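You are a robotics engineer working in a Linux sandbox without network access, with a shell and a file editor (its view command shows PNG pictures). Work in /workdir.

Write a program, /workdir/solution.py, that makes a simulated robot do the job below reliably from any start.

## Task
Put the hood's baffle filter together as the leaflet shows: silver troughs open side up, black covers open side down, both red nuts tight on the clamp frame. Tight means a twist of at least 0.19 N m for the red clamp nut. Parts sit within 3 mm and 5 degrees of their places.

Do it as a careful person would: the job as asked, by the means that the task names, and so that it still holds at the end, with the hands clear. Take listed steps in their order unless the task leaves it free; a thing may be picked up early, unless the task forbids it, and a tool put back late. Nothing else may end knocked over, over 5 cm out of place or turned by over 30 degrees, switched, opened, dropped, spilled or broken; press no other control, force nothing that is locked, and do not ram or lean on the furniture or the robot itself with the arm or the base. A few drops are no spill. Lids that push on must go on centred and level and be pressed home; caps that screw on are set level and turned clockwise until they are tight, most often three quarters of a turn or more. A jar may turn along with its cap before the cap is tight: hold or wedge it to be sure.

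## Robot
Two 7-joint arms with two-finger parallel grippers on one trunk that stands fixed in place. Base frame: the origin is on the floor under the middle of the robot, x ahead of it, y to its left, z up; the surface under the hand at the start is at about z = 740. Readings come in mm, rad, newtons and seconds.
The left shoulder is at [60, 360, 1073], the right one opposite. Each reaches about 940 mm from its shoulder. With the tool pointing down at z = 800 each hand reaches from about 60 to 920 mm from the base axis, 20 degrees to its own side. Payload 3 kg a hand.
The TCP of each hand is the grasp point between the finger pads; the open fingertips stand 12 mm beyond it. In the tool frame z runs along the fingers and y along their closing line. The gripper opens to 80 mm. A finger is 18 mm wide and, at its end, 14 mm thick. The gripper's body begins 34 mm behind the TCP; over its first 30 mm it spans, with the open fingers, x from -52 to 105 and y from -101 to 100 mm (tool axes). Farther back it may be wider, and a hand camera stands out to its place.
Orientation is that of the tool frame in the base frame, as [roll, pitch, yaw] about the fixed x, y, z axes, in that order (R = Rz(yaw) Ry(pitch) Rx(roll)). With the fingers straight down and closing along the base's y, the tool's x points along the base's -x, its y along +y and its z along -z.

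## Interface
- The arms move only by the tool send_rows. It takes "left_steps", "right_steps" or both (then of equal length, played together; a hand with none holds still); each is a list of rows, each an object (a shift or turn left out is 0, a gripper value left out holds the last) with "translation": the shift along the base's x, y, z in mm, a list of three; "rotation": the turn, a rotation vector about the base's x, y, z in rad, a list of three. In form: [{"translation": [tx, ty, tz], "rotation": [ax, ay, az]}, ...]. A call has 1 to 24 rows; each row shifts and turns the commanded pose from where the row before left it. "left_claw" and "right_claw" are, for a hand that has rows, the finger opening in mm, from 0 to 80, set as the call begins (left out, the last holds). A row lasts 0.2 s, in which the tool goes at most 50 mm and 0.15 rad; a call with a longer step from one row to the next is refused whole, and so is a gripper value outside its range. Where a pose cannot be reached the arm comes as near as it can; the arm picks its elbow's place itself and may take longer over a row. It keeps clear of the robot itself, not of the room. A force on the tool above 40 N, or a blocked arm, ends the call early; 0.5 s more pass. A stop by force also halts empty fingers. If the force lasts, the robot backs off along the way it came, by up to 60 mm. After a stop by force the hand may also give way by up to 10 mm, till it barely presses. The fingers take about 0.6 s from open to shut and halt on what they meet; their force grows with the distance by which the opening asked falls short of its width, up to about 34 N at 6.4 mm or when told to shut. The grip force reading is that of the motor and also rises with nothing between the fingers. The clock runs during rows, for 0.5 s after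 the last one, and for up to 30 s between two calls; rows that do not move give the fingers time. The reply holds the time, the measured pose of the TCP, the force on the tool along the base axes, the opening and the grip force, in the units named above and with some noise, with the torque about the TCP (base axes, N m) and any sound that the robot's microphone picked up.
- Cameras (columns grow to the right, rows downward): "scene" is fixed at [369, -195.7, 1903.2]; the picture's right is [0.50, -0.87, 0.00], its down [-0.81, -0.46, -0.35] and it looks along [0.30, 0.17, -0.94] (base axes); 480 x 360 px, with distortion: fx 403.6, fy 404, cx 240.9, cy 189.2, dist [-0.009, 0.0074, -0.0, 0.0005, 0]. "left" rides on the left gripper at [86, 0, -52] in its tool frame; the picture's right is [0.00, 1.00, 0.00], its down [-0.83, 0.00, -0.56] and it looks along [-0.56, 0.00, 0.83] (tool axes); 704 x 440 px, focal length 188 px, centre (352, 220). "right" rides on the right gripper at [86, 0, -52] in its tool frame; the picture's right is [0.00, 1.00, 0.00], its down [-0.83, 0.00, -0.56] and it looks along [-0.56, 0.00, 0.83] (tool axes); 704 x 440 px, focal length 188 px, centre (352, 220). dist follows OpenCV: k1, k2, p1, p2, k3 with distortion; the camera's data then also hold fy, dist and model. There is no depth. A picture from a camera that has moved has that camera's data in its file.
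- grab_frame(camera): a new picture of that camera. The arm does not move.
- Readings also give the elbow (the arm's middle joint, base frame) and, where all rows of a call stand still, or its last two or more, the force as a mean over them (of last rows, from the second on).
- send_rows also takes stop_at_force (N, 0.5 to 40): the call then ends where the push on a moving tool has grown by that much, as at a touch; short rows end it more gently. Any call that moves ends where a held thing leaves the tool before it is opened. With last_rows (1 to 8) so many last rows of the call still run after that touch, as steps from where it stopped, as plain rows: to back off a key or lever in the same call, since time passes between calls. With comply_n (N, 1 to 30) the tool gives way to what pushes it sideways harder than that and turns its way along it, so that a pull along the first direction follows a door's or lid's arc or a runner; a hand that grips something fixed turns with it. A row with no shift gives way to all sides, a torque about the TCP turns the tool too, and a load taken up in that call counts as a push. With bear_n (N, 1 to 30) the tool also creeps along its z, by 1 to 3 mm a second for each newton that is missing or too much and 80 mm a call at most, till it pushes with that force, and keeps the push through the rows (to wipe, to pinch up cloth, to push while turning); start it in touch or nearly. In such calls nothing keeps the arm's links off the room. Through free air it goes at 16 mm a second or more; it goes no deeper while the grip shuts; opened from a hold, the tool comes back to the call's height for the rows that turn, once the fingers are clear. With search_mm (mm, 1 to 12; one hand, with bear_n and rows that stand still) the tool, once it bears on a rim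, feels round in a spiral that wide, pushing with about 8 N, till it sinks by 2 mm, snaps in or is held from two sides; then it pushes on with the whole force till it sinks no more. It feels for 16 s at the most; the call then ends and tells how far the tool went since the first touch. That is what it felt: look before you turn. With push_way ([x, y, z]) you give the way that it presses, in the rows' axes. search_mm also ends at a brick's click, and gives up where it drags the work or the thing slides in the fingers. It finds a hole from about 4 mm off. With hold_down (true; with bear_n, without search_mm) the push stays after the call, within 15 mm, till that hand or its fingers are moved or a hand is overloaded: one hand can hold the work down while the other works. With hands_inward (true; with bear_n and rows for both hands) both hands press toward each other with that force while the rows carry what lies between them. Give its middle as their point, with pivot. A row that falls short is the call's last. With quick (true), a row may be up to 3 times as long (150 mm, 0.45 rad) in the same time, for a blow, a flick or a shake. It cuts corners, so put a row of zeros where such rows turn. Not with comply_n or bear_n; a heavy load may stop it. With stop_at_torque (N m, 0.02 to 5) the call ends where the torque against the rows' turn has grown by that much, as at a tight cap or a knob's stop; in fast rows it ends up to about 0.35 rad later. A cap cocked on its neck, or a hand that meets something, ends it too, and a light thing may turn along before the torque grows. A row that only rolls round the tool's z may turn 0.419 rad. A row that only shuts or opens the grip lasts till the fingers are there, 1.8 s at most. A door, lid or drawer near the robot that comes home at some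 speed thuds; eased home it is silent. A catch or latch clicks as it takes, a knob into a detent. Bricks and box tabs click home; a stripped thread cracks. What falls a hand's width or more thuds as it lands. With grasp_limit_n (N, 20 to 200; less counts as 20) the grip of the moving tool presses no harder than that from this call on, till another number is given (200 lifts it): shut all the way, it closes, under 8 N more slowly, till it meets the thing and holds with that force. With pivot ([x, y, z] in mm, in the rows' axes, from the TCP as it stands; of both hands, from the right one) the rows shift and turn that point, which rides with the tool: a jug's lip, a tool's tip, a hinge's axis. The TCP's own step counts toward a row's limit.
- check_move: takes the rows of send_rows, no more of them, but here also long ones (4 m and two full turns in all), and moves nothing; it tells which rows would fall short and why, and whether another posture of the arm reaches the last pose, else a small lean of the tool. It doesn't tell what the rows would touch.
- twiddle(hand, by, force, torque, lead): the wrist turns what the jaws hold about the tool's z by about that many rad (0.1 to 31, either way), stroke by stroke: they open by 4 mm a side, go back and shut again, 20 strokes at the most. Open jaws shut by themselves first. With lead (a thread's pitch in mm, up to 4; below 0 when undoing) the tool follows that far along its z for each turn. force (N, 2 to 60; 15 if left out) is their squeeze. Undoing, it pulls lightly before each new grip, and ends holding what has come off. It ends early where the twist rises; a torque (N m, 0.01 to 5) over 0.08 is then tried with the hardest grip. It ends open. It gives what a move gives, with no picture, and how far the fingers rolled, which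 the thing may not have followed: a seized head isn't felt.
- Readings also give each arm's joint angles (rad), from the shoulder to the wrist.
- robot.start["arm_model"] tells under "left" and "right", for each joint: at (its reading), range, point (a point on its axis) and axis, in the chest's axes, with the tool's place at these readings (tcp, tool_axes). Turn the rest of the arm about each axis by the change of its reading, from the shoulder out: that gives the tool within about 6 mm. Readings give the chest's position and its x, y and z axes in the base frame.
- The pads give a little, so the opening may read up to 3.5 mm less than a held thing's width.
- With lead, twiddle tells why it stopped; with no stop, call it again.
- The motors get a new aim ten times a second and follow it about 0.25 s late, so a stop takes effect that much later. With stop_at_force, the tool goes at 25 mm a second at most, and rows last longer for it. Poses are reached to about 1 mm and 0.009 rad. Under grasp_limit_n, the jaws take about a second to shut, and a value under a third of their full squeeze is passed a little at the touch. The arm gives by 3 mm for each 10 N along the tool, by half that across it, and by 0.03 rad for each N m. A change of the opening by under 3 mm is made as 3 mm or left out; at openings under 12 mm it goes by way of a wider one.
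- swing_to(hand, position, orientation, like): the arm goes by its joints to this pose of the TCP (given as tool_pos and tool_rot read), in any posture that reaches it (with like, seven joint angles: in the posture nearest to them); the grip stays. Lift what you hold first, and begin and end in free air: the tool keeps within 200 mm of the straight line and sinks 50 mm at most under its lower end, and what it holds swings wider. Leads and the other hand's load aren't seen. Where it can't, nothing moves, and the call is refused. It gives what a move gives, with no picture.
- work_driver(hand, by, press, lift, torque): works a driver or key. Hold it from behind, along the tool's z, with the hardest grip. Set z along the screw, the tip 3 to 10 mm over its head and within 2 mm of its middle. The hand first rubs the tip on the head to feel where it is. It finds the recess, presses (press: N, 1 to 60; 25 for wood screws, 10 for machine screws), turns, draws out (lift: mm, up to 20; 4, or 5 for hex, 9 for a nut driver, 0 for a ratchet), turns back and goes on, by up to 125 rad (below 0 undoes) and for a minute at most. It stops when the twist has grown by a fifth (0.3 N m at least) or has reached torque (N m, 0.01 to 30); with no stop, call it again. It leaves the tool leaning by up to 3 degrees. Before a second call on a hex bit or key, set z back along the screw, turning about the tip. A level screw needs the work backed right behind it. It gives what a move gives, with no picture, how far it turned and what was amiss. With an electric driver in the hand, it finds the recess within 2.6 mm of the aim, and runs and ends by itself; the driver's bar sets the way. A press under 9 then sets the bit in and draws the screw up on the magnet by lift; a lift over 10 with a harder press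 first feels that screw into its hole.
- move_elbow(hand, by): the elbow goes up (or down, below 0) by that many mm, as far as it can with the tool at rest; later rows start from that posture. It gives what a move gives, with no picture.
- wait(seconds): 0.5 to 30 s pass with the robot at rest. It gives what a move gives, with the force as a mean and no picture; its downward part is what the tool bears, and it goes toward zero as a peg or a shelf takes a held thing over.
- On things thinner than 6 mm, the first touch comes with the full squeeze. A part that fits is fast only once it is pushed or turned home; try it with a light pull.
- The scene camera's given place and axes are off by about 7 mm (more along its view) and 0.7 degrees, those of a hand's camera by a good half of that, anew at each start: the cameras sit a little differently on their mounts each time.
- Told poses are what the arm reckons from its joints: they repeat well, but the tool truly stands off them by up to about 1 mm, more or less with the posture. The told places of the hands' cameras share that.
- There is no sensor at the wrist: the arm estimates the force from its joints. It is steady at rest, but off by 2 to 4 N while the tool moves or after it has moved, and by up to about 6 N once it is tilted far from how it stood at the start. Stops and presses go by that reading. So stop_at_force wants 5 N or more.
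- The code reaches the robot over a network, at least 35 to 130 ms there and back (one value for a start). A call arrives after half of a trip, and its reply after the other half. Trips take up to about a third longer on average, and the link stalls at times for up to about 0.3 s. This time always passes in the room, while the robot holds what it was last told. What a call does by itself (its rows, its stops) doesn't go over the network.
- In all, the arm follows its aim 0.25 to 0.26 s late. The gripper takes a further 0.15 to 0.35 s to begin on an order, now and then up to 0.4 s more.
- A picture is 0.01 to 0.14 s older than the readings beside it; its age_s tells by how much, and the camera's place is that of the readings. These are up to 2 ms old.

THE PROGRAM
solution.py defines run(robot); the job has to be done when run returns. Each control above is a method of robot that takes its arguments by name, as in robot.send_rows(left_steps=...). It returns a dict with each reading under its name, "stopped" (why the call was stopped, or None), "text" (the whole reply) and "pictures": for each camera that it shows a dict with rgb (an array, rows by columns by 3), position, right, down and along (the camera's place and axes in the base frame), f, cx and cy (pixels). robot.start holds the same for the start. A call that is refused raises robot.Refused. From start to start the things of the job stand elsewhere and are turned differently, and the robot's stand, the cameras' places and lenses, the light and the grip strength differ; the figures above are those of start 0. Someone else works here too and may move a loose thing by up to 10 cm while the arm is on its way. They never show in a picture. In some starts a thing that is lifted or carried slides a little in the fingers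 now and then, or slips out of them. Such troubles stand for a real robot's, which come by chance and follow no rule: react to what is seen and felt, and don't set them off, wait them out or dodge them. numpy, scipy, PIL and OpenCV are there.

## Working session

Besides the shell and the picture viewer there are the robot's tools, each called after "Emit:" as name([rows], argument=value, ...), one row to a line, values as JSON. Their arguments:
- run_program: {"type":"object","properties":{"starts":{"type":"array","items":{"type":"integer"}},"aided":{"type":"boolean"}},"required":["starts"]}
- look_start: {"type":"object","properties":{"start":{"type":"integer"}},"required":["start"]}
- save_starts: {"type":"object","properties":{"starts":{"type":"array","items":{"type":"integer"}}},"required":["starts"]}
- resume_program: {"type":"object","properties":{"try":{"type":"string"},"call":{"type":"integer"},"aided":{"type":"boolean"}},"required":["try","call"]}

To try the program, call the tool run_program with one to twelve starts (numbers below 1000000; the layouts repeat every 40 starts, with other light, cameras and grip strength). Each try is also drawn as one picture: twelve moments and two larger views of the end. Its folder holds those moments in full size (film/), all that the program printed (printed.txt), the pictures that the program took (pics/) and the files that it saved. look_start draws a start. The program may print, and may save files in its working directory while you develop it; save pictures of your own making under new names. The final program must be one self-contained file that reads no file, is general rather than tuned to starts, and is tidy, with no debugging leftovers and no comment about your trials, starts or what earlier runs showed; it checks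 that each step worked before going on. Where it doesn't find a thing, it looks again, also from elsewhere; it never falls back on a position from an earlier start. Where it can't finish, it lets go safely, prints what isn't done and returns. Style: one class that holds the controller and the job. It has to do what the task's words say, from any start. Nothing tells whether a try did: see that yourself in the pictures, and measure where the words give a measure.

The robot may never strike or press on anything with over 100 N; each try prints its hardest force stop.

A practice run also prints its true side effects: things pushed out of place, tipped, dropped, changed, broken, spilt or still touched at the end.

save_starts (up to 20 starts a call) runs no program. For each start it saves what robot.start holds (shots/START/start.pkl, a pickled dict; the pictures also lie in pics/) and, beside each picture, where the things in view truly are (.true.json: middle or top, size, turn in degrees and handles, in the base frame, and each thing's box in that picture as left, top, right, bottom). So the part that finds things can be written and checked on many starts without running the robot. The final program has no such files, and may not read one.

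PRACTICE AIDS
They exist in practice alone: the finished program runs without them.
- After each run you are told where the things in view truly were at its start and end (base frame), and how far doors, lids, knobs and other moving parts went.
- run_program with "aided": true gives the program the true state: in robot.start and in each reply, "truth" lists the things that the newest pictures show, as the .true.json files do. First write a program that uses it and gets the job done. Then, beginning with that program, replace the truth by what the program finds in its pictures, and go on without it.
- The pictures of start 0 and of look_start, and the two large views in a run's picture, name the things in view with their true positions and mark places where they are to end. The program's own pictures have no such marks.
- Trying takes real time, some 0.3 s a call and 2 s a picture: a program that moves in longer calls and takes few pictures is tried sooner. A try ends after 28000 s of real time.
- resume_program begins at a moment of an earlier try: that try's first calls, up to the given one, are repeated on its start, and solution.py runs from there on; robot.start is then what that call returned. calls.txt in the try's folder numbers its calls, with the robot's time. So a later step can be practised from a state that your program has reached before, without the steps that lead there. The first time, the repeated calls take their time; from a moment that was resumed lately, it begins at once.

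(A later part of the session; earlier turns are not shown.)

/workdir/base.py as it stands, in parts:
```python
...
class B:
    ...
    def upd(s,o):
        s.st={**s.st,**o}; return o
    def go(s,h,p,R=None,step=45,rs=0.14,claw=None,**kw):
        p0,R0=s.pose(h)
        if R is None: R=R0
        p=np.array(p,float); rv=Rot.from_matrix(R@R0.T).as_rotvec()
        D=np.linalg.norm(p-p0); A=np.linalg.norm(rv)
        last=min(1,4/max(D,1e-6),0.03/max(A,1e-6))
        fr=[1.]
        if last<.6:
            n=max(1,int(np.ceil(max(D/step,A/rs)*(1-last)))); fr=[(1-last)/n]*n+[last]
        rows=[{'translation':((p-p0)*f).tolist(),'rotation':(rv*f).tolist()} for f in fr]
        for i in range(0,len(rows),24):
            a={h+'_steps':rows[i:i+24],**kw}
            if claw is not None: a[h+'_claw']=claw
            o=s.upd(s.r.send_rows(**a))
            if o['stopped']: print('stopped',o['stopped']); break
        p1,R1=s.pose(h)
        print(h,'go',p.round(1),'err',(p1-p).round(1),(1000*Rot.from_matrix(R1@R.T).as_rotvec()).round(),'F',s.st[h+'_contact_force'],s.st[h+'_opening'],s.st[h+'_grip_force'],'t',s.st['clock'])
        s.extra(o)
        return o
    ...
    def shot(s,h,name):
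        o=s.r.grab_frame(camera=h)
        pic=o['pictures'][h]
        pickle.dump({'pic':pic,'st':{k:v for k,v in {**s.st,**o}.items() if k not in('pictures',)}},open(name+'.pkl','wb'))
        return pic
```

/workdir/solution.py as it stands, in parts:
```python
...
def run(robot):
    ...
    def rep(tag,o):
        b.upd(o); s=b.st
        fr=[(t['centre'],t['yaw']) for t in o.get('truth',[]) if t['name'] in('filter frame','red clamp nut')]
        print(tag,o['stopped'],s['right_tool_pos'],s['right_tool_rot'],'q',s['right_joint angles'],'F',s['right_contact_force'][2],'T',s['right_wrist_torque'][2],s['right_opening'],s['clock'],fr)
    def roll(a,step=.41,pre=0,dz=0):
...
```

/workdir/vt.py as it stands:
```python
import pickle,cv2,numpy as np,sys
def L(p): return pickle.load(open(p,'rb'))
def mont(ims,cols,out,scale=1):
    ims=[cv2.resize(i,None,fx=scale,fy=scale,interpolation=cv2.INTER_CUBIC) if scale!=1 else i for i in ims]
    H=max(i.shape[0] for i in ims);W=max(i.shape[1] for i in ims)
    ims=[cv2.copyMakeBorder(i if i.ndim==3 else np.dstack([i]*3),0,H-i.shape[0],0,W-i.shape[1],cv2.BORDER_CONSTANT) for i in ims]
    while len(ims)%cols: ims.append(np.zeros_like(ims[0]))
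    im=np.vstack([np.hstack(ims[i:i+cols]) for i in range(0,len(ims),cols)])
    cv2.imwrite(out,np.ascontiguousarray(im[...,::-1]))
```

```bash
cd /workdir; head -6 runs/009_start0/printed.txt | cut -c1-330; ls runs/009_start0/pics | tail -12; python3 -c "
import cv2,glob
from vt import *
fs=sorted(glob.glob('runs/009_start0/pics/*right.png'))[-5:]
ims=[cv2.imread(f)[::-1,::-1,::-1][0:360,112:592] for f in fs[:2]]+[cv2.resize(cv2.imread('runs/008_start0/film/%s.png'%n)[...,::-1],(480,360)) for n in ('06_74s','07_88s')]
mont(ims,4,'v/a.png',1)
"
```

```text
w None [674.6, -72.3, 789.5] [3.14, -0.002, 1.86] q [0.501, 0.784, -0.07, 1.665, 0.08, 0.693, 1.67] F 6.2 T 0.17 24.8 85.0 [([686.0, 39.0, 760.0], 84.0), ([675.0, -72.0, 783.0], 156.0), ([715.0, -474.0, 747.0], 133.0)]
open None [674.6, -72.1, 789.7] [3.14, -0.002, 1.859] q [0.501, 0.784, -0.07, 1.665, 0.08, 0.695, 1.672] F 1.6 T 0.1 35.8 86.5 [([686.0, 39.0, 760.0], 84.0), ([675.0, -72.0, 783.0], 155.0), ([715.0, -474.0, 747.0], 133.0)]
g None [674.6, -72.1, 789.7] [3.14, -0.002, 1.859] q [0.501, 0.784, -0.07, 1.665, 0.08, 0.695, 1.672] F 1.6 T 0.1 35.8 86.5 [([686.0, 39.0, 760.0], 84.0), ([675.0, -72.0, 783.0], 155.0), ([715.0, -474.0, 747.0], 133.0)]
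back None [673.3, -70.6, 786.9] [-3.142, 0.0, -2.159] q [0.14, 0.827, 0.34, 1.653, -0.377, 0.728, -0.321] F 0.6 T 0.01 36.0 90.3 [([683.0, 31.0, 760.0], 85.0), ([674.0, -79.0, 783.0], 164.0), ([715.0, -474.0, 747.0], 133.0)]
back None [673.3, -71.9, 787.0] [3.135, 0.0, 0.086] q [-0.155, 0.967, 0.707, 1.62, -0.791, 0.864, -2.351] F 0.8 T 0.09 35.6 93.9 [([690.0, 3.0, 760.0], 94.0), ([697.0, -107.0, 782.0], -177.0), ([715.0, -474.0, 747.0], 133.0)]
g None [673.3, -71.9, 787.0] [3.135, 0.0, 0.086] q [-0.155, 0.967, 0.707, 1.62, -0.791, 0.864, -2.351] F 0.8 T 0.09 35.6 93.9 [([690.0, 3.0, 760.0], 94.0), ([697.0, -107.0, 782.0], -177.0), ([715.0, -474.0, 747.0], 133.0)]
088_right.json
088_right.png
092_right.json
092_right.png
096_right.json
096_right.png
101_right.json
101_right.png
104_right.json
104_right.png
109_right.json
109_right.png
```

View /workdir/v/a.png

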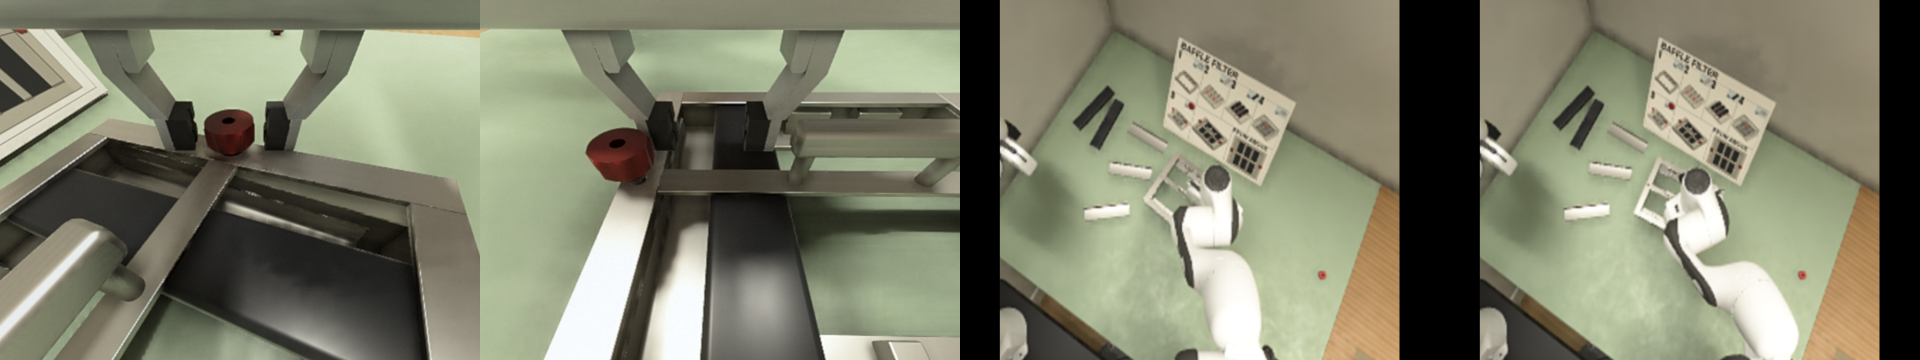

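```bash
cd /workdir; cat base.py > solution.py; cat >> solution.py <<'E'
def run(robot):
    b=B(robot); h='right'; Z=np.array([0,0,1.]); rad=np.radians
    def rep(tag,o):
        b.upd(o); s=b.st
        fr=[(t['centre'],t['yaw']) for t in o.get('truth',[]) if t['name'] in('filter frame','red clamp nut')][:2]
        print(tag,s['right_tool_pos'],s['right_tool_rot'][2],'F',s['right_contact_force'],s['clock'],fr)
    def roll(a,step=.41,pre=0,dz=0):
        n=int(np.ceil(abs(a)/step)); return [{}]*pre+[{'rotation':[0,0,-a/n],'translation':[0,0,dz/n]}]*n
    rep('open',robot.send_rows(right_steps=[{}],right_claw=36))
    for i in range(8): rep('wait',robot.wait(seconds=1))
    for i in range(15):
        rep('back',robot.send_rows(right_steps=roll(-.3,step=.15)))
        b.shot(h,'r%d'%i)
E
```

```text
(no output)
```

Emit:
resume_program(try="008_start0", call=72, aided=true)

```text
start 0: the program ran to its end; ended at 117 s after 39 calls; force stops 0; side effects: baffle knob is still touched; picture: runs/010_start0/film.png
truly, at the start (base frame, mm): filter frame middle [686.0, 39.0, 760.0], turned 84.0 degrees; silver trough middle [508.0, 270.0, 747.0], turned 36.0 degrees; silver trough middle [485.0, 55.0, 747.0], turned 36.0 degrees; silver trough middle [660.0, 270.0, 747.0], turned 22.0 degrees; silver trough middle [790.0, 275.0, 747.0], turned 1.0 degrees; black cover middle [753.0, 438.0, 747.0], turned -87.0 degrees; black cover middle [777.0, 518.0, 747.0], turned 78.0 degrees; black cover middle [438.0, -274.0, 747.0], turned 150.0 degrees; clamp frame middle [734.0, -244.0, 756.0], turned -90.0 degrees; red clamp nut middle [541.0, -271.0, 747.0], turned -146.0 degrees; red clamp nut middle [715.0, -474.0, 747.0], turned 133.0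 degrees
truly, at the end (base frame, mm): filter frame middle [690.0, 3.0, 760.0], turned 94.0 degrees; silver trough middle [508.0, 270.0, 747.0], turned 36.0 degrees; silver trough middle [695.0, -77.0, 751.0], turned 94.0 degrees; silver trough middle [660.0, 270.0, 747.0], turned 22.0 degrees; silver trough middle [790.0, 275.0, 747.0], turned 1.0 degrees; black cover middle [753.0, 438.0, 747.0], turned -87.0 degrees; black cover middle [777.0, 518.0, 747.0], turned 78.0 degrees; black cover middle [694.0, -50.0, 758.0], turned 94.0 degrees; clamp frame middle [689.0, 4.0, 781.0], turned -86.0 degrees; red clamp nut middle [697.0, -107.0, 782.0], turned -178.0 degrees; red clamp nut middle [715.0, -474.0, 747.0], turned 133.0 degrees; baffle filter leaflet middle [950.0, 36.0, 873.0], turned -90.0 degrees
 2.5] 90.3 [([686.0, 39.0, 760.0], 84.0), ([675.0, -72.0, 783.0], 155.0)]
wait [674.6, -72.3, 789.7] 1.859 F [-0.2, 0.6, 2.4] 91.9 [([686.0, 39.0, 760.0], 84.0), ([675.0, -72.0, 783.0], 155.0)]
wait [674.6, -72.3, 789.7] 1.859 F [-0.3, 0.6, 2.5] 93.6 [([686.0, 39.0, 760.0], 84.0), ([675.0, -72.0, 783.0], 155.0)]
wait [674.6, -72.3, 789.7] 1.859 F [-0.3, 0.6, 2.5] 95.2 [([686.0, 39.0, 760.0], 84.0), ([675.0, -72.0, 783.0], 155.0)]
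wait [674.6, -72.3, 789.7] 1.859 F [-0.3, 0.5, 2.5] 96.9 [([686.0, 39.0, 760.0], 84.0), ([675.0, -72.0, 783.0], 155.0)]
wait [674.6, -72.3, 789.7] 1.859 F [-0.3, 0.5, 2.5] 98.5 [([686.0, 39.0, 760.0], 84.0), ([675.0, -72.0, 783.0], 155.0)]
back [674.2, -70.2, 789.3] 2.168 F [-2.1, 3.2, 4.7] 99.6 [([685.0, 38.0, 760.0], 84.0), ([675.0, -72.0, 783.0], 154.0)]
back [673.8, -71.6, 788.7] 2.468 F [-1.8, 2.6, 4.9] 100.8 [([686.0, 38.0, 760.0], 84.0), ([675.0, -73.0, 783.0], 154.0)]
back [674.4, -71.7, 787.9] 2.77 F [-1.9, 0.5, 3.8] 102.0 [([686.0, 38.0, 760.0], 84.0), ([675.0, -72.0, 783.0], 154.0)]
back [673.9, -72.2, 788.2] 3.068 F [1.0, 0.2, 1.5] 103.2 [([686.0, 38.0, 760.0], 84.0), ([675.0, -73.0, 783.0], 154.0)]
back [674.7, -72.0, 788.2] -2.911 F [1.4, 0.3, 3.8] 104.5 [([685.0, 38.0, 760.0], 84.0), ([675.0, -73.0, 783.0], 154.0)]
back [674.6, -71.6, 788.1] -2.616 F [0.9, 2.1, 2.8] 105.7 [([685.0, 38.0, 760.0], 84.0), ([674.0, -73.0, 783.0], 153.0)]
back [672.9, -70.1, 786.9] -2.314 F [-1.0, 3.6, 1.8] 107.0 [([684.0, 34.0, 760.0], 85.0), ([674.0, -76.0, 783.0], 154.0)]
back [673.6, -70.8, 786.8] -2.009 F [-1.3, 4.1, 1.8] 108.2 [([683.0, 28.0, 760.0], 85.0), ([674.0, -83.0, 783.0], 172.0)]
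back [673.3, -70.9, 786.5] -1.716 F [1.1, 3.7, 1.0] 109.5 [([683.0, 22.0, 760.0], 86.0), ([675.0, -88.0, 783.0], 178.0)]
back [673.5, -71.0, 786.9] -1.419 F [-1.2, 4.1, 1.2] 110.7 [([682.0, 15.0, 760.0], 87.0), ([677.0, -96.0, 783.0], 180.0)]
back [673.9, -70.8, 787.2] -1.119 F [-2.1, 1.6, 1.4] 112.0 [([682.0, 8.0, 760.0], 89.0), ([681.0, -103.0, 783.0], -178.0)]
back [673.8, -72.1, 787.0] -0.819 F [-1.1, 0.3, 0.3] 113.5 [([684.0, 2.0, 760.0], 91.0), ([687.0, -109.0, 782.0], -176.0)]
back [674.6, -72.1, 788.2] -0.515 F [-0.5, -0.4, 2.3] 114.7 [([684.0, 2.0, 760.0], 91.0), ([687.0, -109.0, 782.0], -176.0)]
back [672.8, -71.6, 787.5] -0.215 F [-2.3, -0.5, 1.4] 116.0 [([684.0, 3.0, 760.0], 92.0), ([687.0, -108.0, 782.0], -178.0)]
back [674.0, -71.8, 787.8] 0.085 F [-2.3, 0.5, 3.5] 117.2 [([690.0, 3.0, 760.0], 94.0), ([697.0, -107.0, 782.0], -178.0)]
```

```bash
cd /workdir; python3 -c "
from vt import *
P=lambda n:L(f'runs/010_start0/{n}.pkl')['pic']['rgb'][::-1,::-1]
g=lambda a:(255*(a/255.)**0.7).astype(np.uint8)
mont([g(P('r%d'%n)[0:260,172:532]) for n in (4,5,6,7,8,10)],3,'v/a.png',1.6)
"
```

```text
(no output)
```

View /workdir/v/a.png

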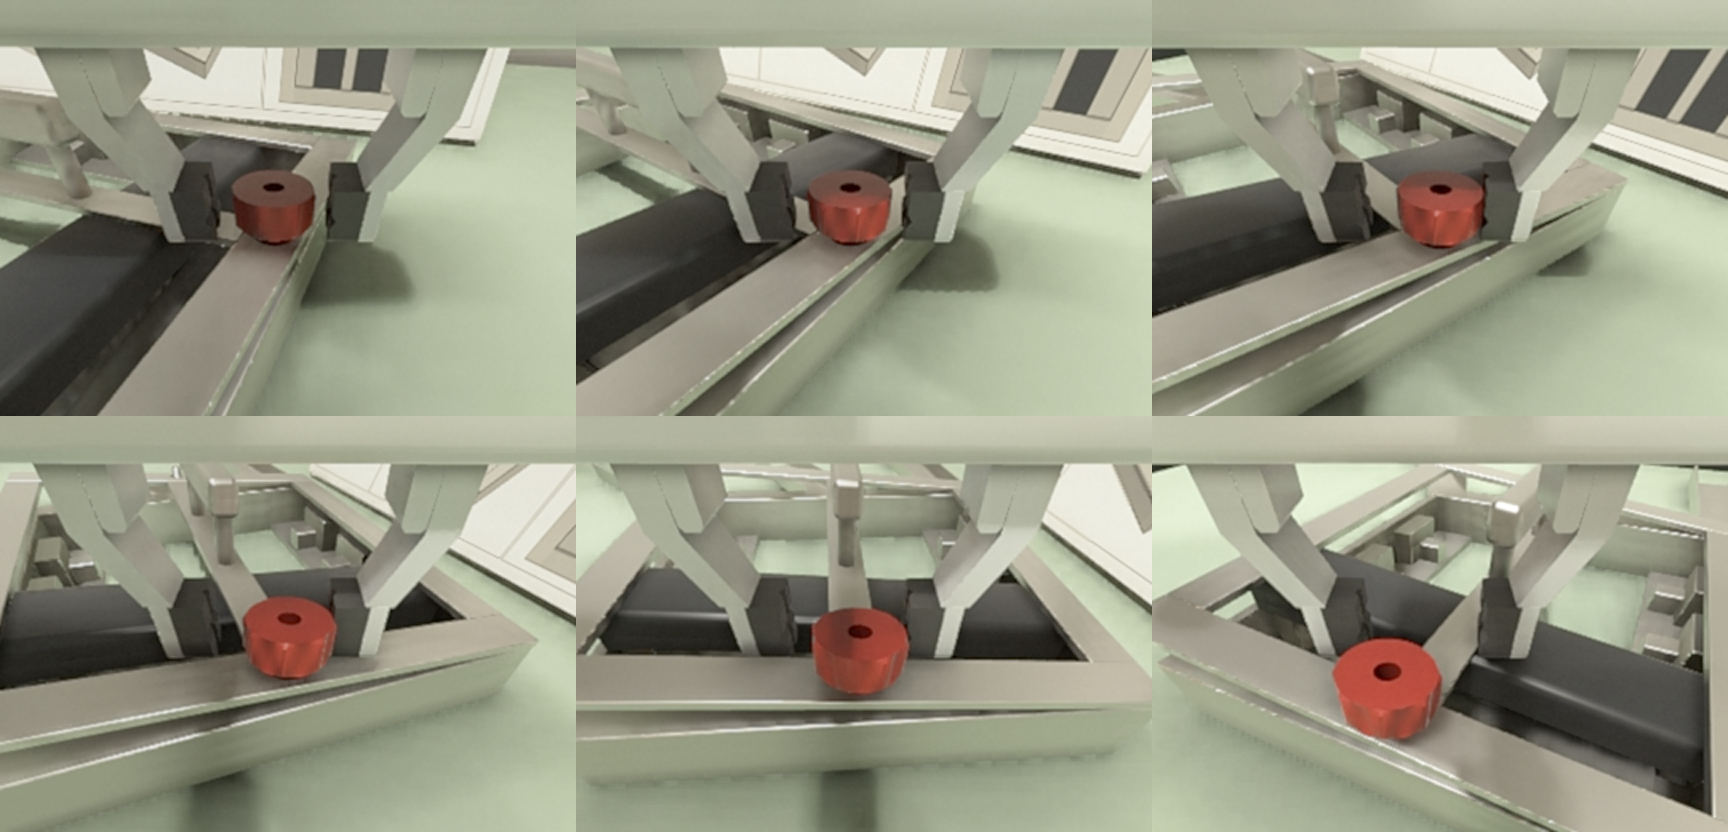

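```bash
cd /workdir; ls; ls runs; cat base.py; cat vt.py; cat meas.py
```

```text
base.py
m1.py
m2.py
meas.py
ortho.py
pics
runs
shots
solution.py
start0
summ.py
v
vt.py
002_start1
004_start0
005_start0
006_start0
007_start0
008_start0
009_start0
010_start0
import numpy as np, cv2, pickle, json
from scipy.spatial.transform import Rotation as Rot
def Rz(a): return Rot.from_euler('z',a).as_matrix()
def Ry(a): return Rot.from_euler('y',a).as_matrix()
def Rx(a): return Rot.from_euler('x',a).as_matrix()
DOWN=np.diag([-1.,1,-1])
class B:
    def __init__(s,robot):
        s.r=robot; s.st=robot.start; s.n=0
    def pose(s,h):
        return np.array(s.st[h+'_tool_pos']),Rot.from_euler('xyz',s.st[h+'_tool_rot']).as_matrix()
    def upd(s,o):
        s.st={**s.st,**o}; return o
    def go(s,h,p,R=None,step=45,rs=0.14,claw=None,**kw):
        p0,R0=s.pose(h)
        if R is None: R=R0
        p=np.array(p,float); rv=Rot.from_matrix(R@R0.T).as_rotvec()
        D=np.linalg.norm(p-p0); A=np.linalg.norm(rv)
        last=min(1,4/max(D,1e-6),0.03/max(A,1e-6))
        fr=[1.]
        if last<.6:
            n=max(1,int(np.ceil(max(D/step,A/rs)*(1-last)))); fr=[(1-last)/n]*n+[last]
        rows=[{'translation':((p-p0)*f).tolist(),'rotation':(rv*f).tolist()} for f in fr]
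        for i in range(0,len(rows),24):
            a={h+'_steps':rows[i:i+24],**kw}
            if claw is not None: a[h+'_claw']=claw
            o=s.upd(s.r.send_rows(**a))
            if o['stopped']: print('stopped',o['stopped']); break
        p1,R1=s.pose(h)
        print(h,'go',p.round(1),'err',(p1-p).round(1),(1000*Rot.from_matrix(R1@R.T).as_rotvec()).round(),'F',s.st[h+'_contact_force'],s.st[h+'_opening'],s.st[h+'_grip_force'],'t',s.st['clock'])
        s.extra(o)
        return o
    def extra(s,o):
        for l in o['text'].split('\n'):
            if not l.startswith(('left_','right_','chest','clock','right joints','left joints')): print('   >',l)
    def grip(s,h,w,**kw):
        o=s.upd(s.r.send_rows(**{h+'_steps':[{}],h+'_claw':w},**kw)); s.extra(o)
        print('grip',w,s.st[h+'_opening'],s.st[h+'_grip_force'],s.st[h+'_tool_pos'],'t',s.st['clock'])
    def shot(s,h,name):
        o=s.r.grab_frame(camera=h)
        pic=o['pictures'][h]
        pickle.dump({'pic':pic,'st':{k:v for k,v in {**s.st,**o}.items() if k not in('pictures',)}},open(name+'.pkl','wb'))
        return pic
import pickle,cv2,numpy as np,sys
def L(p): return pickle.load(open(p,'rb'))
def mont(ims,cols,out,scale=1):
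    ims=[cv2.resize(i,None,fx=scale,fy=scale,interpolation=cv2.INTER_CUBIC) if scale!=1 else i for i in ims]
    H=max(i.shape[0] for i in ims);W=max(i.shape[1] for i in ims)
    ims=[cv2.copyMakeBorder(i if i.ndim==3 else np.dstack([i]*3),0,H-i.shape[0],0,W-i.shape[1],cv2.BORDER_CONSTANT) for i in ims]
    while len(ims)%cols: ims.append(np.zeros_like(ims[0]))
    im=np.vstack([np.hstack(ims[i:i+cols]) for i in range(0,len(ims),cols)])
    cv2.imwrite(out,np.ascontiguousarray(im[...,::-1]))
import numpy as np, cv2, itertools
from vt import *
from scipy.spatial.transform import Rotation as Rot
from scipy.optimize import least_squares
def Rz(a): return Rot.from_euler('z',a).as_matrix()
def view(p):
    q=L(p)['pic']; R=np.array([q['right'],q['down'],q['along']]).T
    u,s,vt=np.linalg.svd(R); R=u@vt
    return dict(rgb=q['rgb'],R=R,p=np.array(q['position']),name=p,im=cv2.GaussianBlur(np.sqrt(q['rgb'].astype(np.float32)/255),(0,0),0.6))
def cam(v,c):
    return v['p']+v['R']@c[:3], v['R']@Rot.from_rotvec(c[3:6]/200).as_matrix()
def proj(v,c,P,pp=(0,0,0)):
    p,R=cam(v,c); q=(P-p)@R
    return q[:,:2]/np.maximum(q[:,2:],1)*(187.5+pp[2])+np.array([352+pp[0],220+pp[1]])
def samples(boxes,step=3):
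    out=[]
    for b,(lo,hi) in enumerate(boxes):
        for ax in range(3):
            n=int((hi[ax]-lo[ax])/step)
            if n<2: continue
            o=[a for a in range(3) if a!=ax]
            for s0,s1 in itertools.product((0,1),(0,1)):
                for t in (np.arange(n)+.5)/n:
                    f=np.zeros(3); f[ax]=t; f[o[0]]=s0; f[o[1]]=s1
                    out.append((b,ax,*f))
    a=np.array(out); return a[:,0].astype(int),a[:,1].astype(int),a[:,2:]
def hidden(boxes,P,c):
    d=c-P; d=d/np.linalg.norm(d,axis=1,keepdims=True); d[np.abs(d)<1e-9]=1e-9
    t0=(boxes[None,:,0]+.05-P[:,None])/d[:,None]; t1=(boxes[None,:,1]-.05-P[:,None])/d[:,None]
    a=np.minimum(t0,t1).max(2); b=np.maximum(t0,t1).min(2)
    return ((a<b)&(b>0.1)).any(1)
def inside(boxes,P): return ((P[:,None]>boxes[None,:,0])&(P[:,None]<boxes[None,:,1])).all(2).any(1)
def real_edges(boxes,b,ax,f):
    P=boxes[b,0]+f*(boxes[b,1]-boxes[b,0]); cnt=np.zeros(len(P),int)
    for s0,s1 in itertools.product((-.1,.1),(-.1,.1)):
        Q=P.copy(); Q[np.arange(len(P)),(ax+1)%3]+=s0; Q[np.arange(len(P)),(ax+2)%3]+=s1
        cnt+=inside(boxes,Q)
    return cnt!=2
FM=np.zeros((440,704),np.uint8)
cv2.fillPoly(FM,[np.array([(244,285),(292,285),(292,340),(200,440),(140,440),(140,405)]),np.array([(428,285),(482,285),(590,405),(590,440),(500,440),(428,340)])],1); FM[405:]=1
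def fit(views,model,dims,pose,free,c=None,iters=(8,6,4,3,2,2,1.5,1.5),ppfree=False,pervw=0.4,verbose=True):
    names=list(free); nd=len(names); nv=len(views)
    x=np.r_[[dims[n] for n in names],pose,np.zeros(6) if c is None else c,0,0,0,np.zeros(6*nv)]; x0=x.copy()
    sig=np.r_[np.full(nd,5),3,3,.5,3,np.full(3,3),np.full(3,2),np.full(3,1 if ppfree else 1e-3),np.full(6*nv,pervw)]
    def un(x):
        d={**dims,**dict(zip(names,x[:nd]))}; B=np.array(model(d),float)
        return B,np.array([x[nd],x[nd+1],x[nd+2]]),Rz(x[nd+3]/100),[x[nd+4:nd+10]+x[nd+13+6*i:nd+19+6*i] for i in range(nv)],x[nd+10:nd+13]
    for rng in iters:
        B,t,R,cs,pp=un(x); b,ax,f=samples(B); k=real_edges(B,b,ax,f); b,ax,f=b[k],ax[k],f[k]
        P=B[b,0]+f*(B[b,1]-B[b,0]); obs=[]
        for v,cc in zip(views,cs):
            vis=~hidden(B,P,R.T@(cam(v,cc)[0]-t))
            u=proj(v,cc,P@R.T+t,pp); tg=proj(v,cc,(P+np.eye(3)[ax])@R.T+t,pp)-u; tg/=np.linalg.norm(tg,axis=1,keepdims=True)+1e-9
            n=np.c_[-tg[:,1],tg[:,0]]
            vis&=(u[:,0]>10)&(u[:,0]<694)&(u[:,1]>10)&(u[:,1]<430); vis[vis]&=FM[u[vis,1].astype(int),u[vis,0].astype(int)]==0
            i=np.where(vis)[0]; v['u']=u[i]
            s=np.arange(-rng-1,rng+1.01,.25)
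            pr=0
            for a in(-1,0,1):
                q=(u[i,None]+a*tg[i,None]+s[None,:,None]*n[i,None]).astype(np.float32)
                pr=pr+cv2.remap(v['im'],q[...,0],q[...,1],cv2.INTER_CUBIC)/3
            g=pr[:,4:]-pr[:,:-4]; ch=g-g.mean(2,keepdims=True); g=np.sqrt((g**2).sum(2)+9*(ch**2).sum(2)); s=s[2:-2]
            j=(g*np.exp(-.5*(s/rng)**2)).argmax(1); ok=(j>1)&(j<len(s)-2); j=np.clip(j,1,len(s)-2); r=np.arange(len(j))
            for _ in range(3): j=np.clip(j+(g[r,j+1]>g[r,j])-1*(g[r,j-1]>g[r,j]),1,len(s)-2)
            off=s[j]+.25*np.clip(.5*(g[r,j-1]-g[r,j+1])/(g[r,j-1]-2*g[r,j]+g[r,j+1]-1e-9),-1,1); ok&=g[r,j]>0.03
            obs.append((i[ok],(u[i]+off[:,None]*n[i])[ok],n[i][ok]))
        def res(x):
            B,t,R,cs,pp=un(x); P=(B[b,0]+f*(B[b,1]-B[b,0]))@R.T+t
            return np.concatenate([((proj(v,cc,P[i],pp)-m)*n).sum(1) for v,cc,(i,m,n) in zip(views,cs,obs)])
        for _ in range(3):
            r=res(x); J=np.array([(res(x+1e-3*e)-r)/1e-3 for e in np.eye(len(x))]).T
            w=1/(1+(r/(rng/4))**2)*.1
            x=x-np.linalg.solve(J.T@(J*w[:,None])+np.diag(1/sig**2),J.T@(w*r)+(x-x0)/sig**2)
    if verbose:
        print('med',np.median(abs(r)).round(3),len(r)); print({n:round(float(v),2) for n,v in zip(names,x)}); print('pose',x[nd:nd+3].round(2),np.degrees(x[nd+3]/100).round(2),'cam',x[nd+4:nd+13].round(2)); print(x[nd+13:].reshape(-1,6).round(2))
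    return x[nd+4:nd+10]
def overlay(v,s=2):
    im=cv2.resize(v['rgb'],None,fx=s,fy=s,interpolation=cv2.INTER_CUBIC)
    for a in v['u']: cv2.circle(im,tuple(np.round((a+.5)*s-.5).astype(int)),0 if s<3 else 1,(255,0,0),-1)
    return im[::-1,::-1]
def frame(d):
    B=[]
    def add(x0,x1,y0,y1,z0,z1): B.append([[min(x0,x1),min(y0,y1),z0],[max(x0,x1),max(y0,y1),z1]])
    for s in(-1,1):
        add(s*d['xi'],s*d['xo'],-d['yo'],d['yo'],0,d['H'])
        add(-d['xi'],d['xi'],s*d['yi'],s*d['yo'],0,d['H2'])
        add(-d['xi'],d['xi'],s*d['yl'],s*d['yi'],0,d['hl'])
        for k in(-1,0,1):
            add(k*d['p']-d['bw'],k*d['p']+d['bw'],s*d['yb'],s*d['yb2'],d['hl'],d['hb'])
            add(k*d['p']-d['dw'],k*d['p']+d['dw'],s*d['yd'],s*d['yb'],d['hl'],d['hd'])
    return B
```

```bash
cd /workdir; cat solution.py; cat m1.py; cat ortho.py; cat summ.py; ls shots/0 shots/0/pics; cat shots/0/pics/*scene.true.json | head -c 3000
```

```text
import numpy as np, cv2, pickle, json
from scipy.spatial.transform import Rotation as Rot
def Rz(a): return Rot.from_euler('z',a).as_matrix()
def Ry(a): return Rot.from_euler('y',a).as_matrix()
def Rx(a): return Rot.from_euler('x',a).as_matrix()
DOWN=np.diag([-1.,1,-1])
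class B:
    def __init__(s,robot):
        s.r=robot; s.st=robot.start; s.n=0
    def pose(s,h):
        return np.array(s.st[h+'_tool_pos']),Rot.from_euler('xyz',s.st[h+'_tool_rot']).as_matrix()
    def upd(s,o):
        s.st={**s.st,**o}; return o
    def go(s,h,p,R=None,step=45,rs=0.14,claw=None,**kw):
        p0,R0=s.pose(h)
        if R is None: R=R0
        p=np.array(p,float); rv=Rot.from_matrix(R@R0.T).as_rotvec()
        D=np.linalg.norm(p-p0); A=np.linalg.norm(rv)
        last=min(1,4/max(D,1e-6),0.03/max(A,1e-6))
        fr=[1.]
        if last<.6:
            n=max(1,int(np.ceil(max(D/step,A/rs)*(1-last)))); fr=[(1-last)/n]*n+[last]
        rows=[{'translation':((p-p0)*f).tolist(),'rotation':(rv*f).tolist()} for f in fr]
        for i in range(0,len(rows),24):
            a={h+'_steps':rows[i:i+24],**kw}
            if claw is not None: a[h+'_claw']=claw
            o=s.upd(s.r.send_rows(**a))
            if o['stopped']: print('stopped',o['stopped']); break
        p1,R1=s.pose(h)
        print(h,'go',p.round(1),'err',(p1-p).round(1),(1000*Rot.from_matrix(R1@R.T).as_rotvec()).round(),'F',s.st[h+'_contact_force'],s.st[h+'_opening'],s.st[h+'_grip_force'],'t',s.st['clock'])
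        s.extra(o)
        return o
    def extra(s,o):
        for l in o['text'].split('\n'):
            if not l.startswith(('left_','right_','chest','clock','right joints','left joints')): print('   >',l)
    def grip(s,h,w,**kw):
        o=s.upd(s.r.send_rows(**{h+'_steps':[{}],h+'_claw':w},**kw)); s.extra(o)
        print('grip',w,s.st[h+'_opening'],s.st[h+'_grip_force'],s.st[h+'_tool_pos'],'t',s.st['clock'])
    def shot(s,h,name):
        o=s.r.grab_frame(camera=h)
        pic=o['pictures'][h]
        pickle.dump({'pic':pic,'st':{k:v for k,v in {**s.st,**o}.items() if k not in('pictures',)}},open(name+'.pkl','wb'))
        return pic
def run(robot):
    b=B(robot); h='right'; Z=np.array([0,0,1.]); rad=np.radians
    def rep(tag,o):
        b.upd(o); s=b.st
        fr=[(t['centre'],t['yaw']) for t in o.get('truth',[]) if t['name'] in('filter frame','red clamp nut')][:2]
        print(tag,s['right_tool_pos'],s['right_tool_rot'][2],'F',s['right_contact_force'],s['clock'],fr)
    def roll(a,step=.41,pre=0,dz=0):
        n=int(np.ceil(abs(a)/step)); return [{}]*pre+[{'rotation':[0,0,-a/n],'translation':[0,0,dz/n]}]*n
    rep('open',robot.send_rows(right_steps=[{}],right_claw=36))
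    for i in range(8): rep('wait',robot.wait(seconds=1))
    for i in range(15):
        rep('back',robot.send_rows(right_steps=roll(-.3,step=.15)))
        b.shot(h,'r%d'%i)
from meas import *
V=[view(f'runs/004_start0/fr{i}.pkl') for i in(1,2,3,4)]+[view(f'runs/005_start0/f{i}.pkl') for i in(4,8,9,10,11)]
d=dict(xi=102,xo=120,yo=100,yi=94,H=24.5,H2=24.5,yl=64,hl=3,p=54,bw=16.5,yb=81.5,yb2=94,hb=21,dw=5.5,yd=68,hd=12)
c=fit(V,frame,d,[685.6,38.7,740,np.radians(84.16)*100],[k for k in d if k not in('xo','yo')],c=[-4.48,-5.29,0,0,-.66,.1],iters=(3,3,2,2,1.5,1.5,1,1),ppfree=True)
ims=[overlay(V[4],4)[440:800,700:2100]]
def clamp(d):
    B=[]
    def add(x0,x1,y0,y1,z0,z1): B.append([[min(x0,x1),min(y0,y1),z0],[max(x0,x1),max(y0,y1),z1]])
    for s in(-1,1):
        add(s*d['xi'],s*d['xo'],-d['yo'],d['yo'],0,d['t'])
        add(-d['xi'],d['xi'],s*d['yi'],s*d['yo'],0,d['t'])
    add(-d['xi'],d['xi'],-d['b'],d['b'],0,d['t'])
    add(-d['hx'],d['hx'],-d['hy'],d['hy'],d['h0'],d['h1'])
    return B
V=[view(f'runs/004_start0/{i}.pkl') for i in('cl1','cl2','nut1','fr2','fr1')]+[view(f'runs/005_start0/{i}.pkl') for i in('f9',)]
d=dict(xi=102,xo=120,yo=100,yi=80,t=2,b=8,hx=36,hy=5,h0=20,h1=32)
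fit(V,clamp,d,[734,-244,740,np.radians(-90)*100],list(d),c=c,iters=(5,4,3,3,2,2,1.5,1.5,1,1))
ims+= [overlay(V[0],4)[600:1250,700:2100]]
def chan(d,up):
    w,l,h,t=d['w'],d['l'],d['h'],d['t']
    return [[[-w,-l,0],[-w+t,l,h]],[[w-t,-l,0],[w,l,h]],[[-w+t,-l,0 if up else h-t],[w-t,l,t if up else h]]]
V=[view(f'runs/004_start0/{i}.pkl') for i in('tr1',)]+[view(f'runs/005_start0/{i}.pkl') for i in('f11','f8','t1','t2','t3')]
d=dict(w=20,l=80,h=14,t=1.5)
fit(V,lambda d:chan(d,True),d,[485,55,740,np.radians(36)*100],list(d),c=c,iters=(3,2,2,1.5,1.5,1,1))
ims+= [overlay(V[4],4)[600:1150,700:2100]]
cv2.imwrite('v/a.png',np.vstack(ims)[...,::-1])
V=[view(f'runs/004_start0/{i}.pkl') for i in('cov1','nut1')]+[view(f'runs/005_start0/{i}.pkl') for i in('c1','c2','c3')]
d=dict(w=20,l=93,h=14,t=1.5)
fit(V,lambda d:chan(d,False),d,[438,-274,740,np.radians(150)*100],list(d),c=c,iters=(3,2,2,1.5,1.5,1,1))
import pickle,cv2,numpy as np,json
from vt import *
def ortho(p,z=740,res=4,x0=200,x1=1300,y0=-800,y1=900):
    X,Y=np.meshgrid(np.arange(x1,x0,-res),np.arange(y1,y0,-res),indexing='ij')
    P=np.dstack([X,Y,np.full(X.shape,z)])-p['position']
    d=P@p['along']; u=(P@p['right'])/d*p['f']+p['cx']; v=(P@p['down'])/d*p['f']+p['cy']
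    u[d<1]=-9
    return cv2.remap(p['rgb'],u.astype(np.float32),v.astype(np.float32),cv2.INTER_LINEAR),Y
if __name__=='__main__':
    ims=[]
    for s in (3,4,5,15,19,23,26,31,33,35,38,39):
        d=L(f'shots/{s}/start.pkl')['pictures']
        a,Y=ortho(d['left']);b,_=ortho(d['right'])
        m=(Y>(d['left']['position'][1]+d['right']['position'][1])/2)[...,None]
        im=np.where(m,a,b); cv2.putText(im,str(s),(5,20),0,.7,(255,255,0),2); ims.append(im)
    mont(ims,4,'v/a.png',1.1)
import json,glob,pickle
for s in range(40):
    th={}
    for c in ['scene','right','left']:
        for t in json.load(open(f'shots/{s}/pics/000_{c}.true.json'))['things']:
            th[(t['name'],tuple(t['centre']))]=t
    out=[]
    for k,t in sorted(th.items()):
        n={'filter frame':'F','silver trough':'T','black cover':'C','clamp frame':'K','red clamp nut':'N'}.get(k[0],k[0])
        out.append(f"{n}({t['centre'][0]:.0f},{t['centre'][1]:.0f},{t['yaw']:.0f}{'' if t['tilt']==0 else '/t%d'%t['tilt']})")
    d=pickle.load(open(f'shots/{s}/start.pkl','rb'))
    print(s,' '.join(out), set((t['name'][:3],tuple(t['size']),tuple(t['foot_top_z'])) for t in th.values() if t['name']=='filter frame'))
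shots/0:
pics
start.pkl

shots/0/pics:
000_left.json
000_left.png
000_left.true.json
000_right.json
000_right.png
000_right.true.json
000_scene.json
000_scene.png
000_scene.true.json
{"time_s": 0.0, "things": [{"name": "filter frame", "centre": [686.0, 39.0, 760.0], "size": [240.0, 200.0, 40.0], "yaw": 84.0, "tilt": 0, "foot_top_z": [740.0, 780.0], "box": [172, 151, 277, 249]}, {"name": "silver trough", "centre": [508.0, 270.0, 747.0], "size": [40.0, 160.0, 14.0], "yaw": 36.0, "tilt": 0, "foot_top_z": [740.0, 754.0], "box": [100, 202, 156, 222]}, {"name": "silver trough", "centre": [485.0, 55.0, 747.0], "size": [40.0, 160.0, 14.0], "yaw": 36.0, "tilt": 0, "foot_top_z": [740.0, 754.0], "box": [156, 244, 214, 264]}, {"name": "silver trough", "centre": [660.0, 270.0, 747.0], "size": [40.0, 160.0, 14.0], "yaw": 22.0, "tilt": 0, "foot_top_z": [740.0, 754.0], "box": [129, 160, 183, 181]}, {"name": "silver trough", "centre": [790.0, 275.0, 747.0], "size": [40.0, 160.0, 14.0], "yaw": 1.0, "tilt": 0, "foot_top_z": [740.0, 754.0], "box": [153, 121, 203, 153]}, {"name": "black cover", "centre": [753.0, 438.0, 747.0], "size": [40.0, 186.0, 14.0], "yaw": -87.0, "tilt": 0, "foot_top_z": [740.0, 754.0], "box": [113, 99, 149, 148]}, {"name": "black cover", "centre": [777.0, 518.0, 747.0], "size": [40.0, 186.0, 14.0], "yaw": 78.0, "tilt": 0, "foot_top_z": [740.0, 754.0], "box": [97, 85, 138, 128]}, {"name": "black cover", "centre": [438.0, -274.0, 747.0], "size": [40.0, 186.0, 14.0], "yaw": 150.0, "tilt": 0, "foot_top_z": [740.0, 754.0], "box": [269, 298, 300, 349]}, {"name": "clamp frame", "centre": [734.0, -244.0, 756.0], "size": [240.0, 200.0, 32.0], "yaw": -90.0, "tilt": 0, "foot_top_z": [740.0, 772.0], "box": [278, 185, 368, 240]}, {"name": "red clamp nut", "centre": [541.0, -271.0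, 747.0], "size": [26.0, 26.0, 15.0], "yaw": -146.0, "tilt": 0, "foot_top_z": [740.0, 755.0]}, {"name": "red clamp nut", "centre": [715.0, -474.0, 747.0], "size": [26.0, 26.0, 15.0], "yaw": 133.0, "tilt": 0, "foot_top_z": [740.0, 755.0], "box": [382, 270, 392, 280]}]}
```

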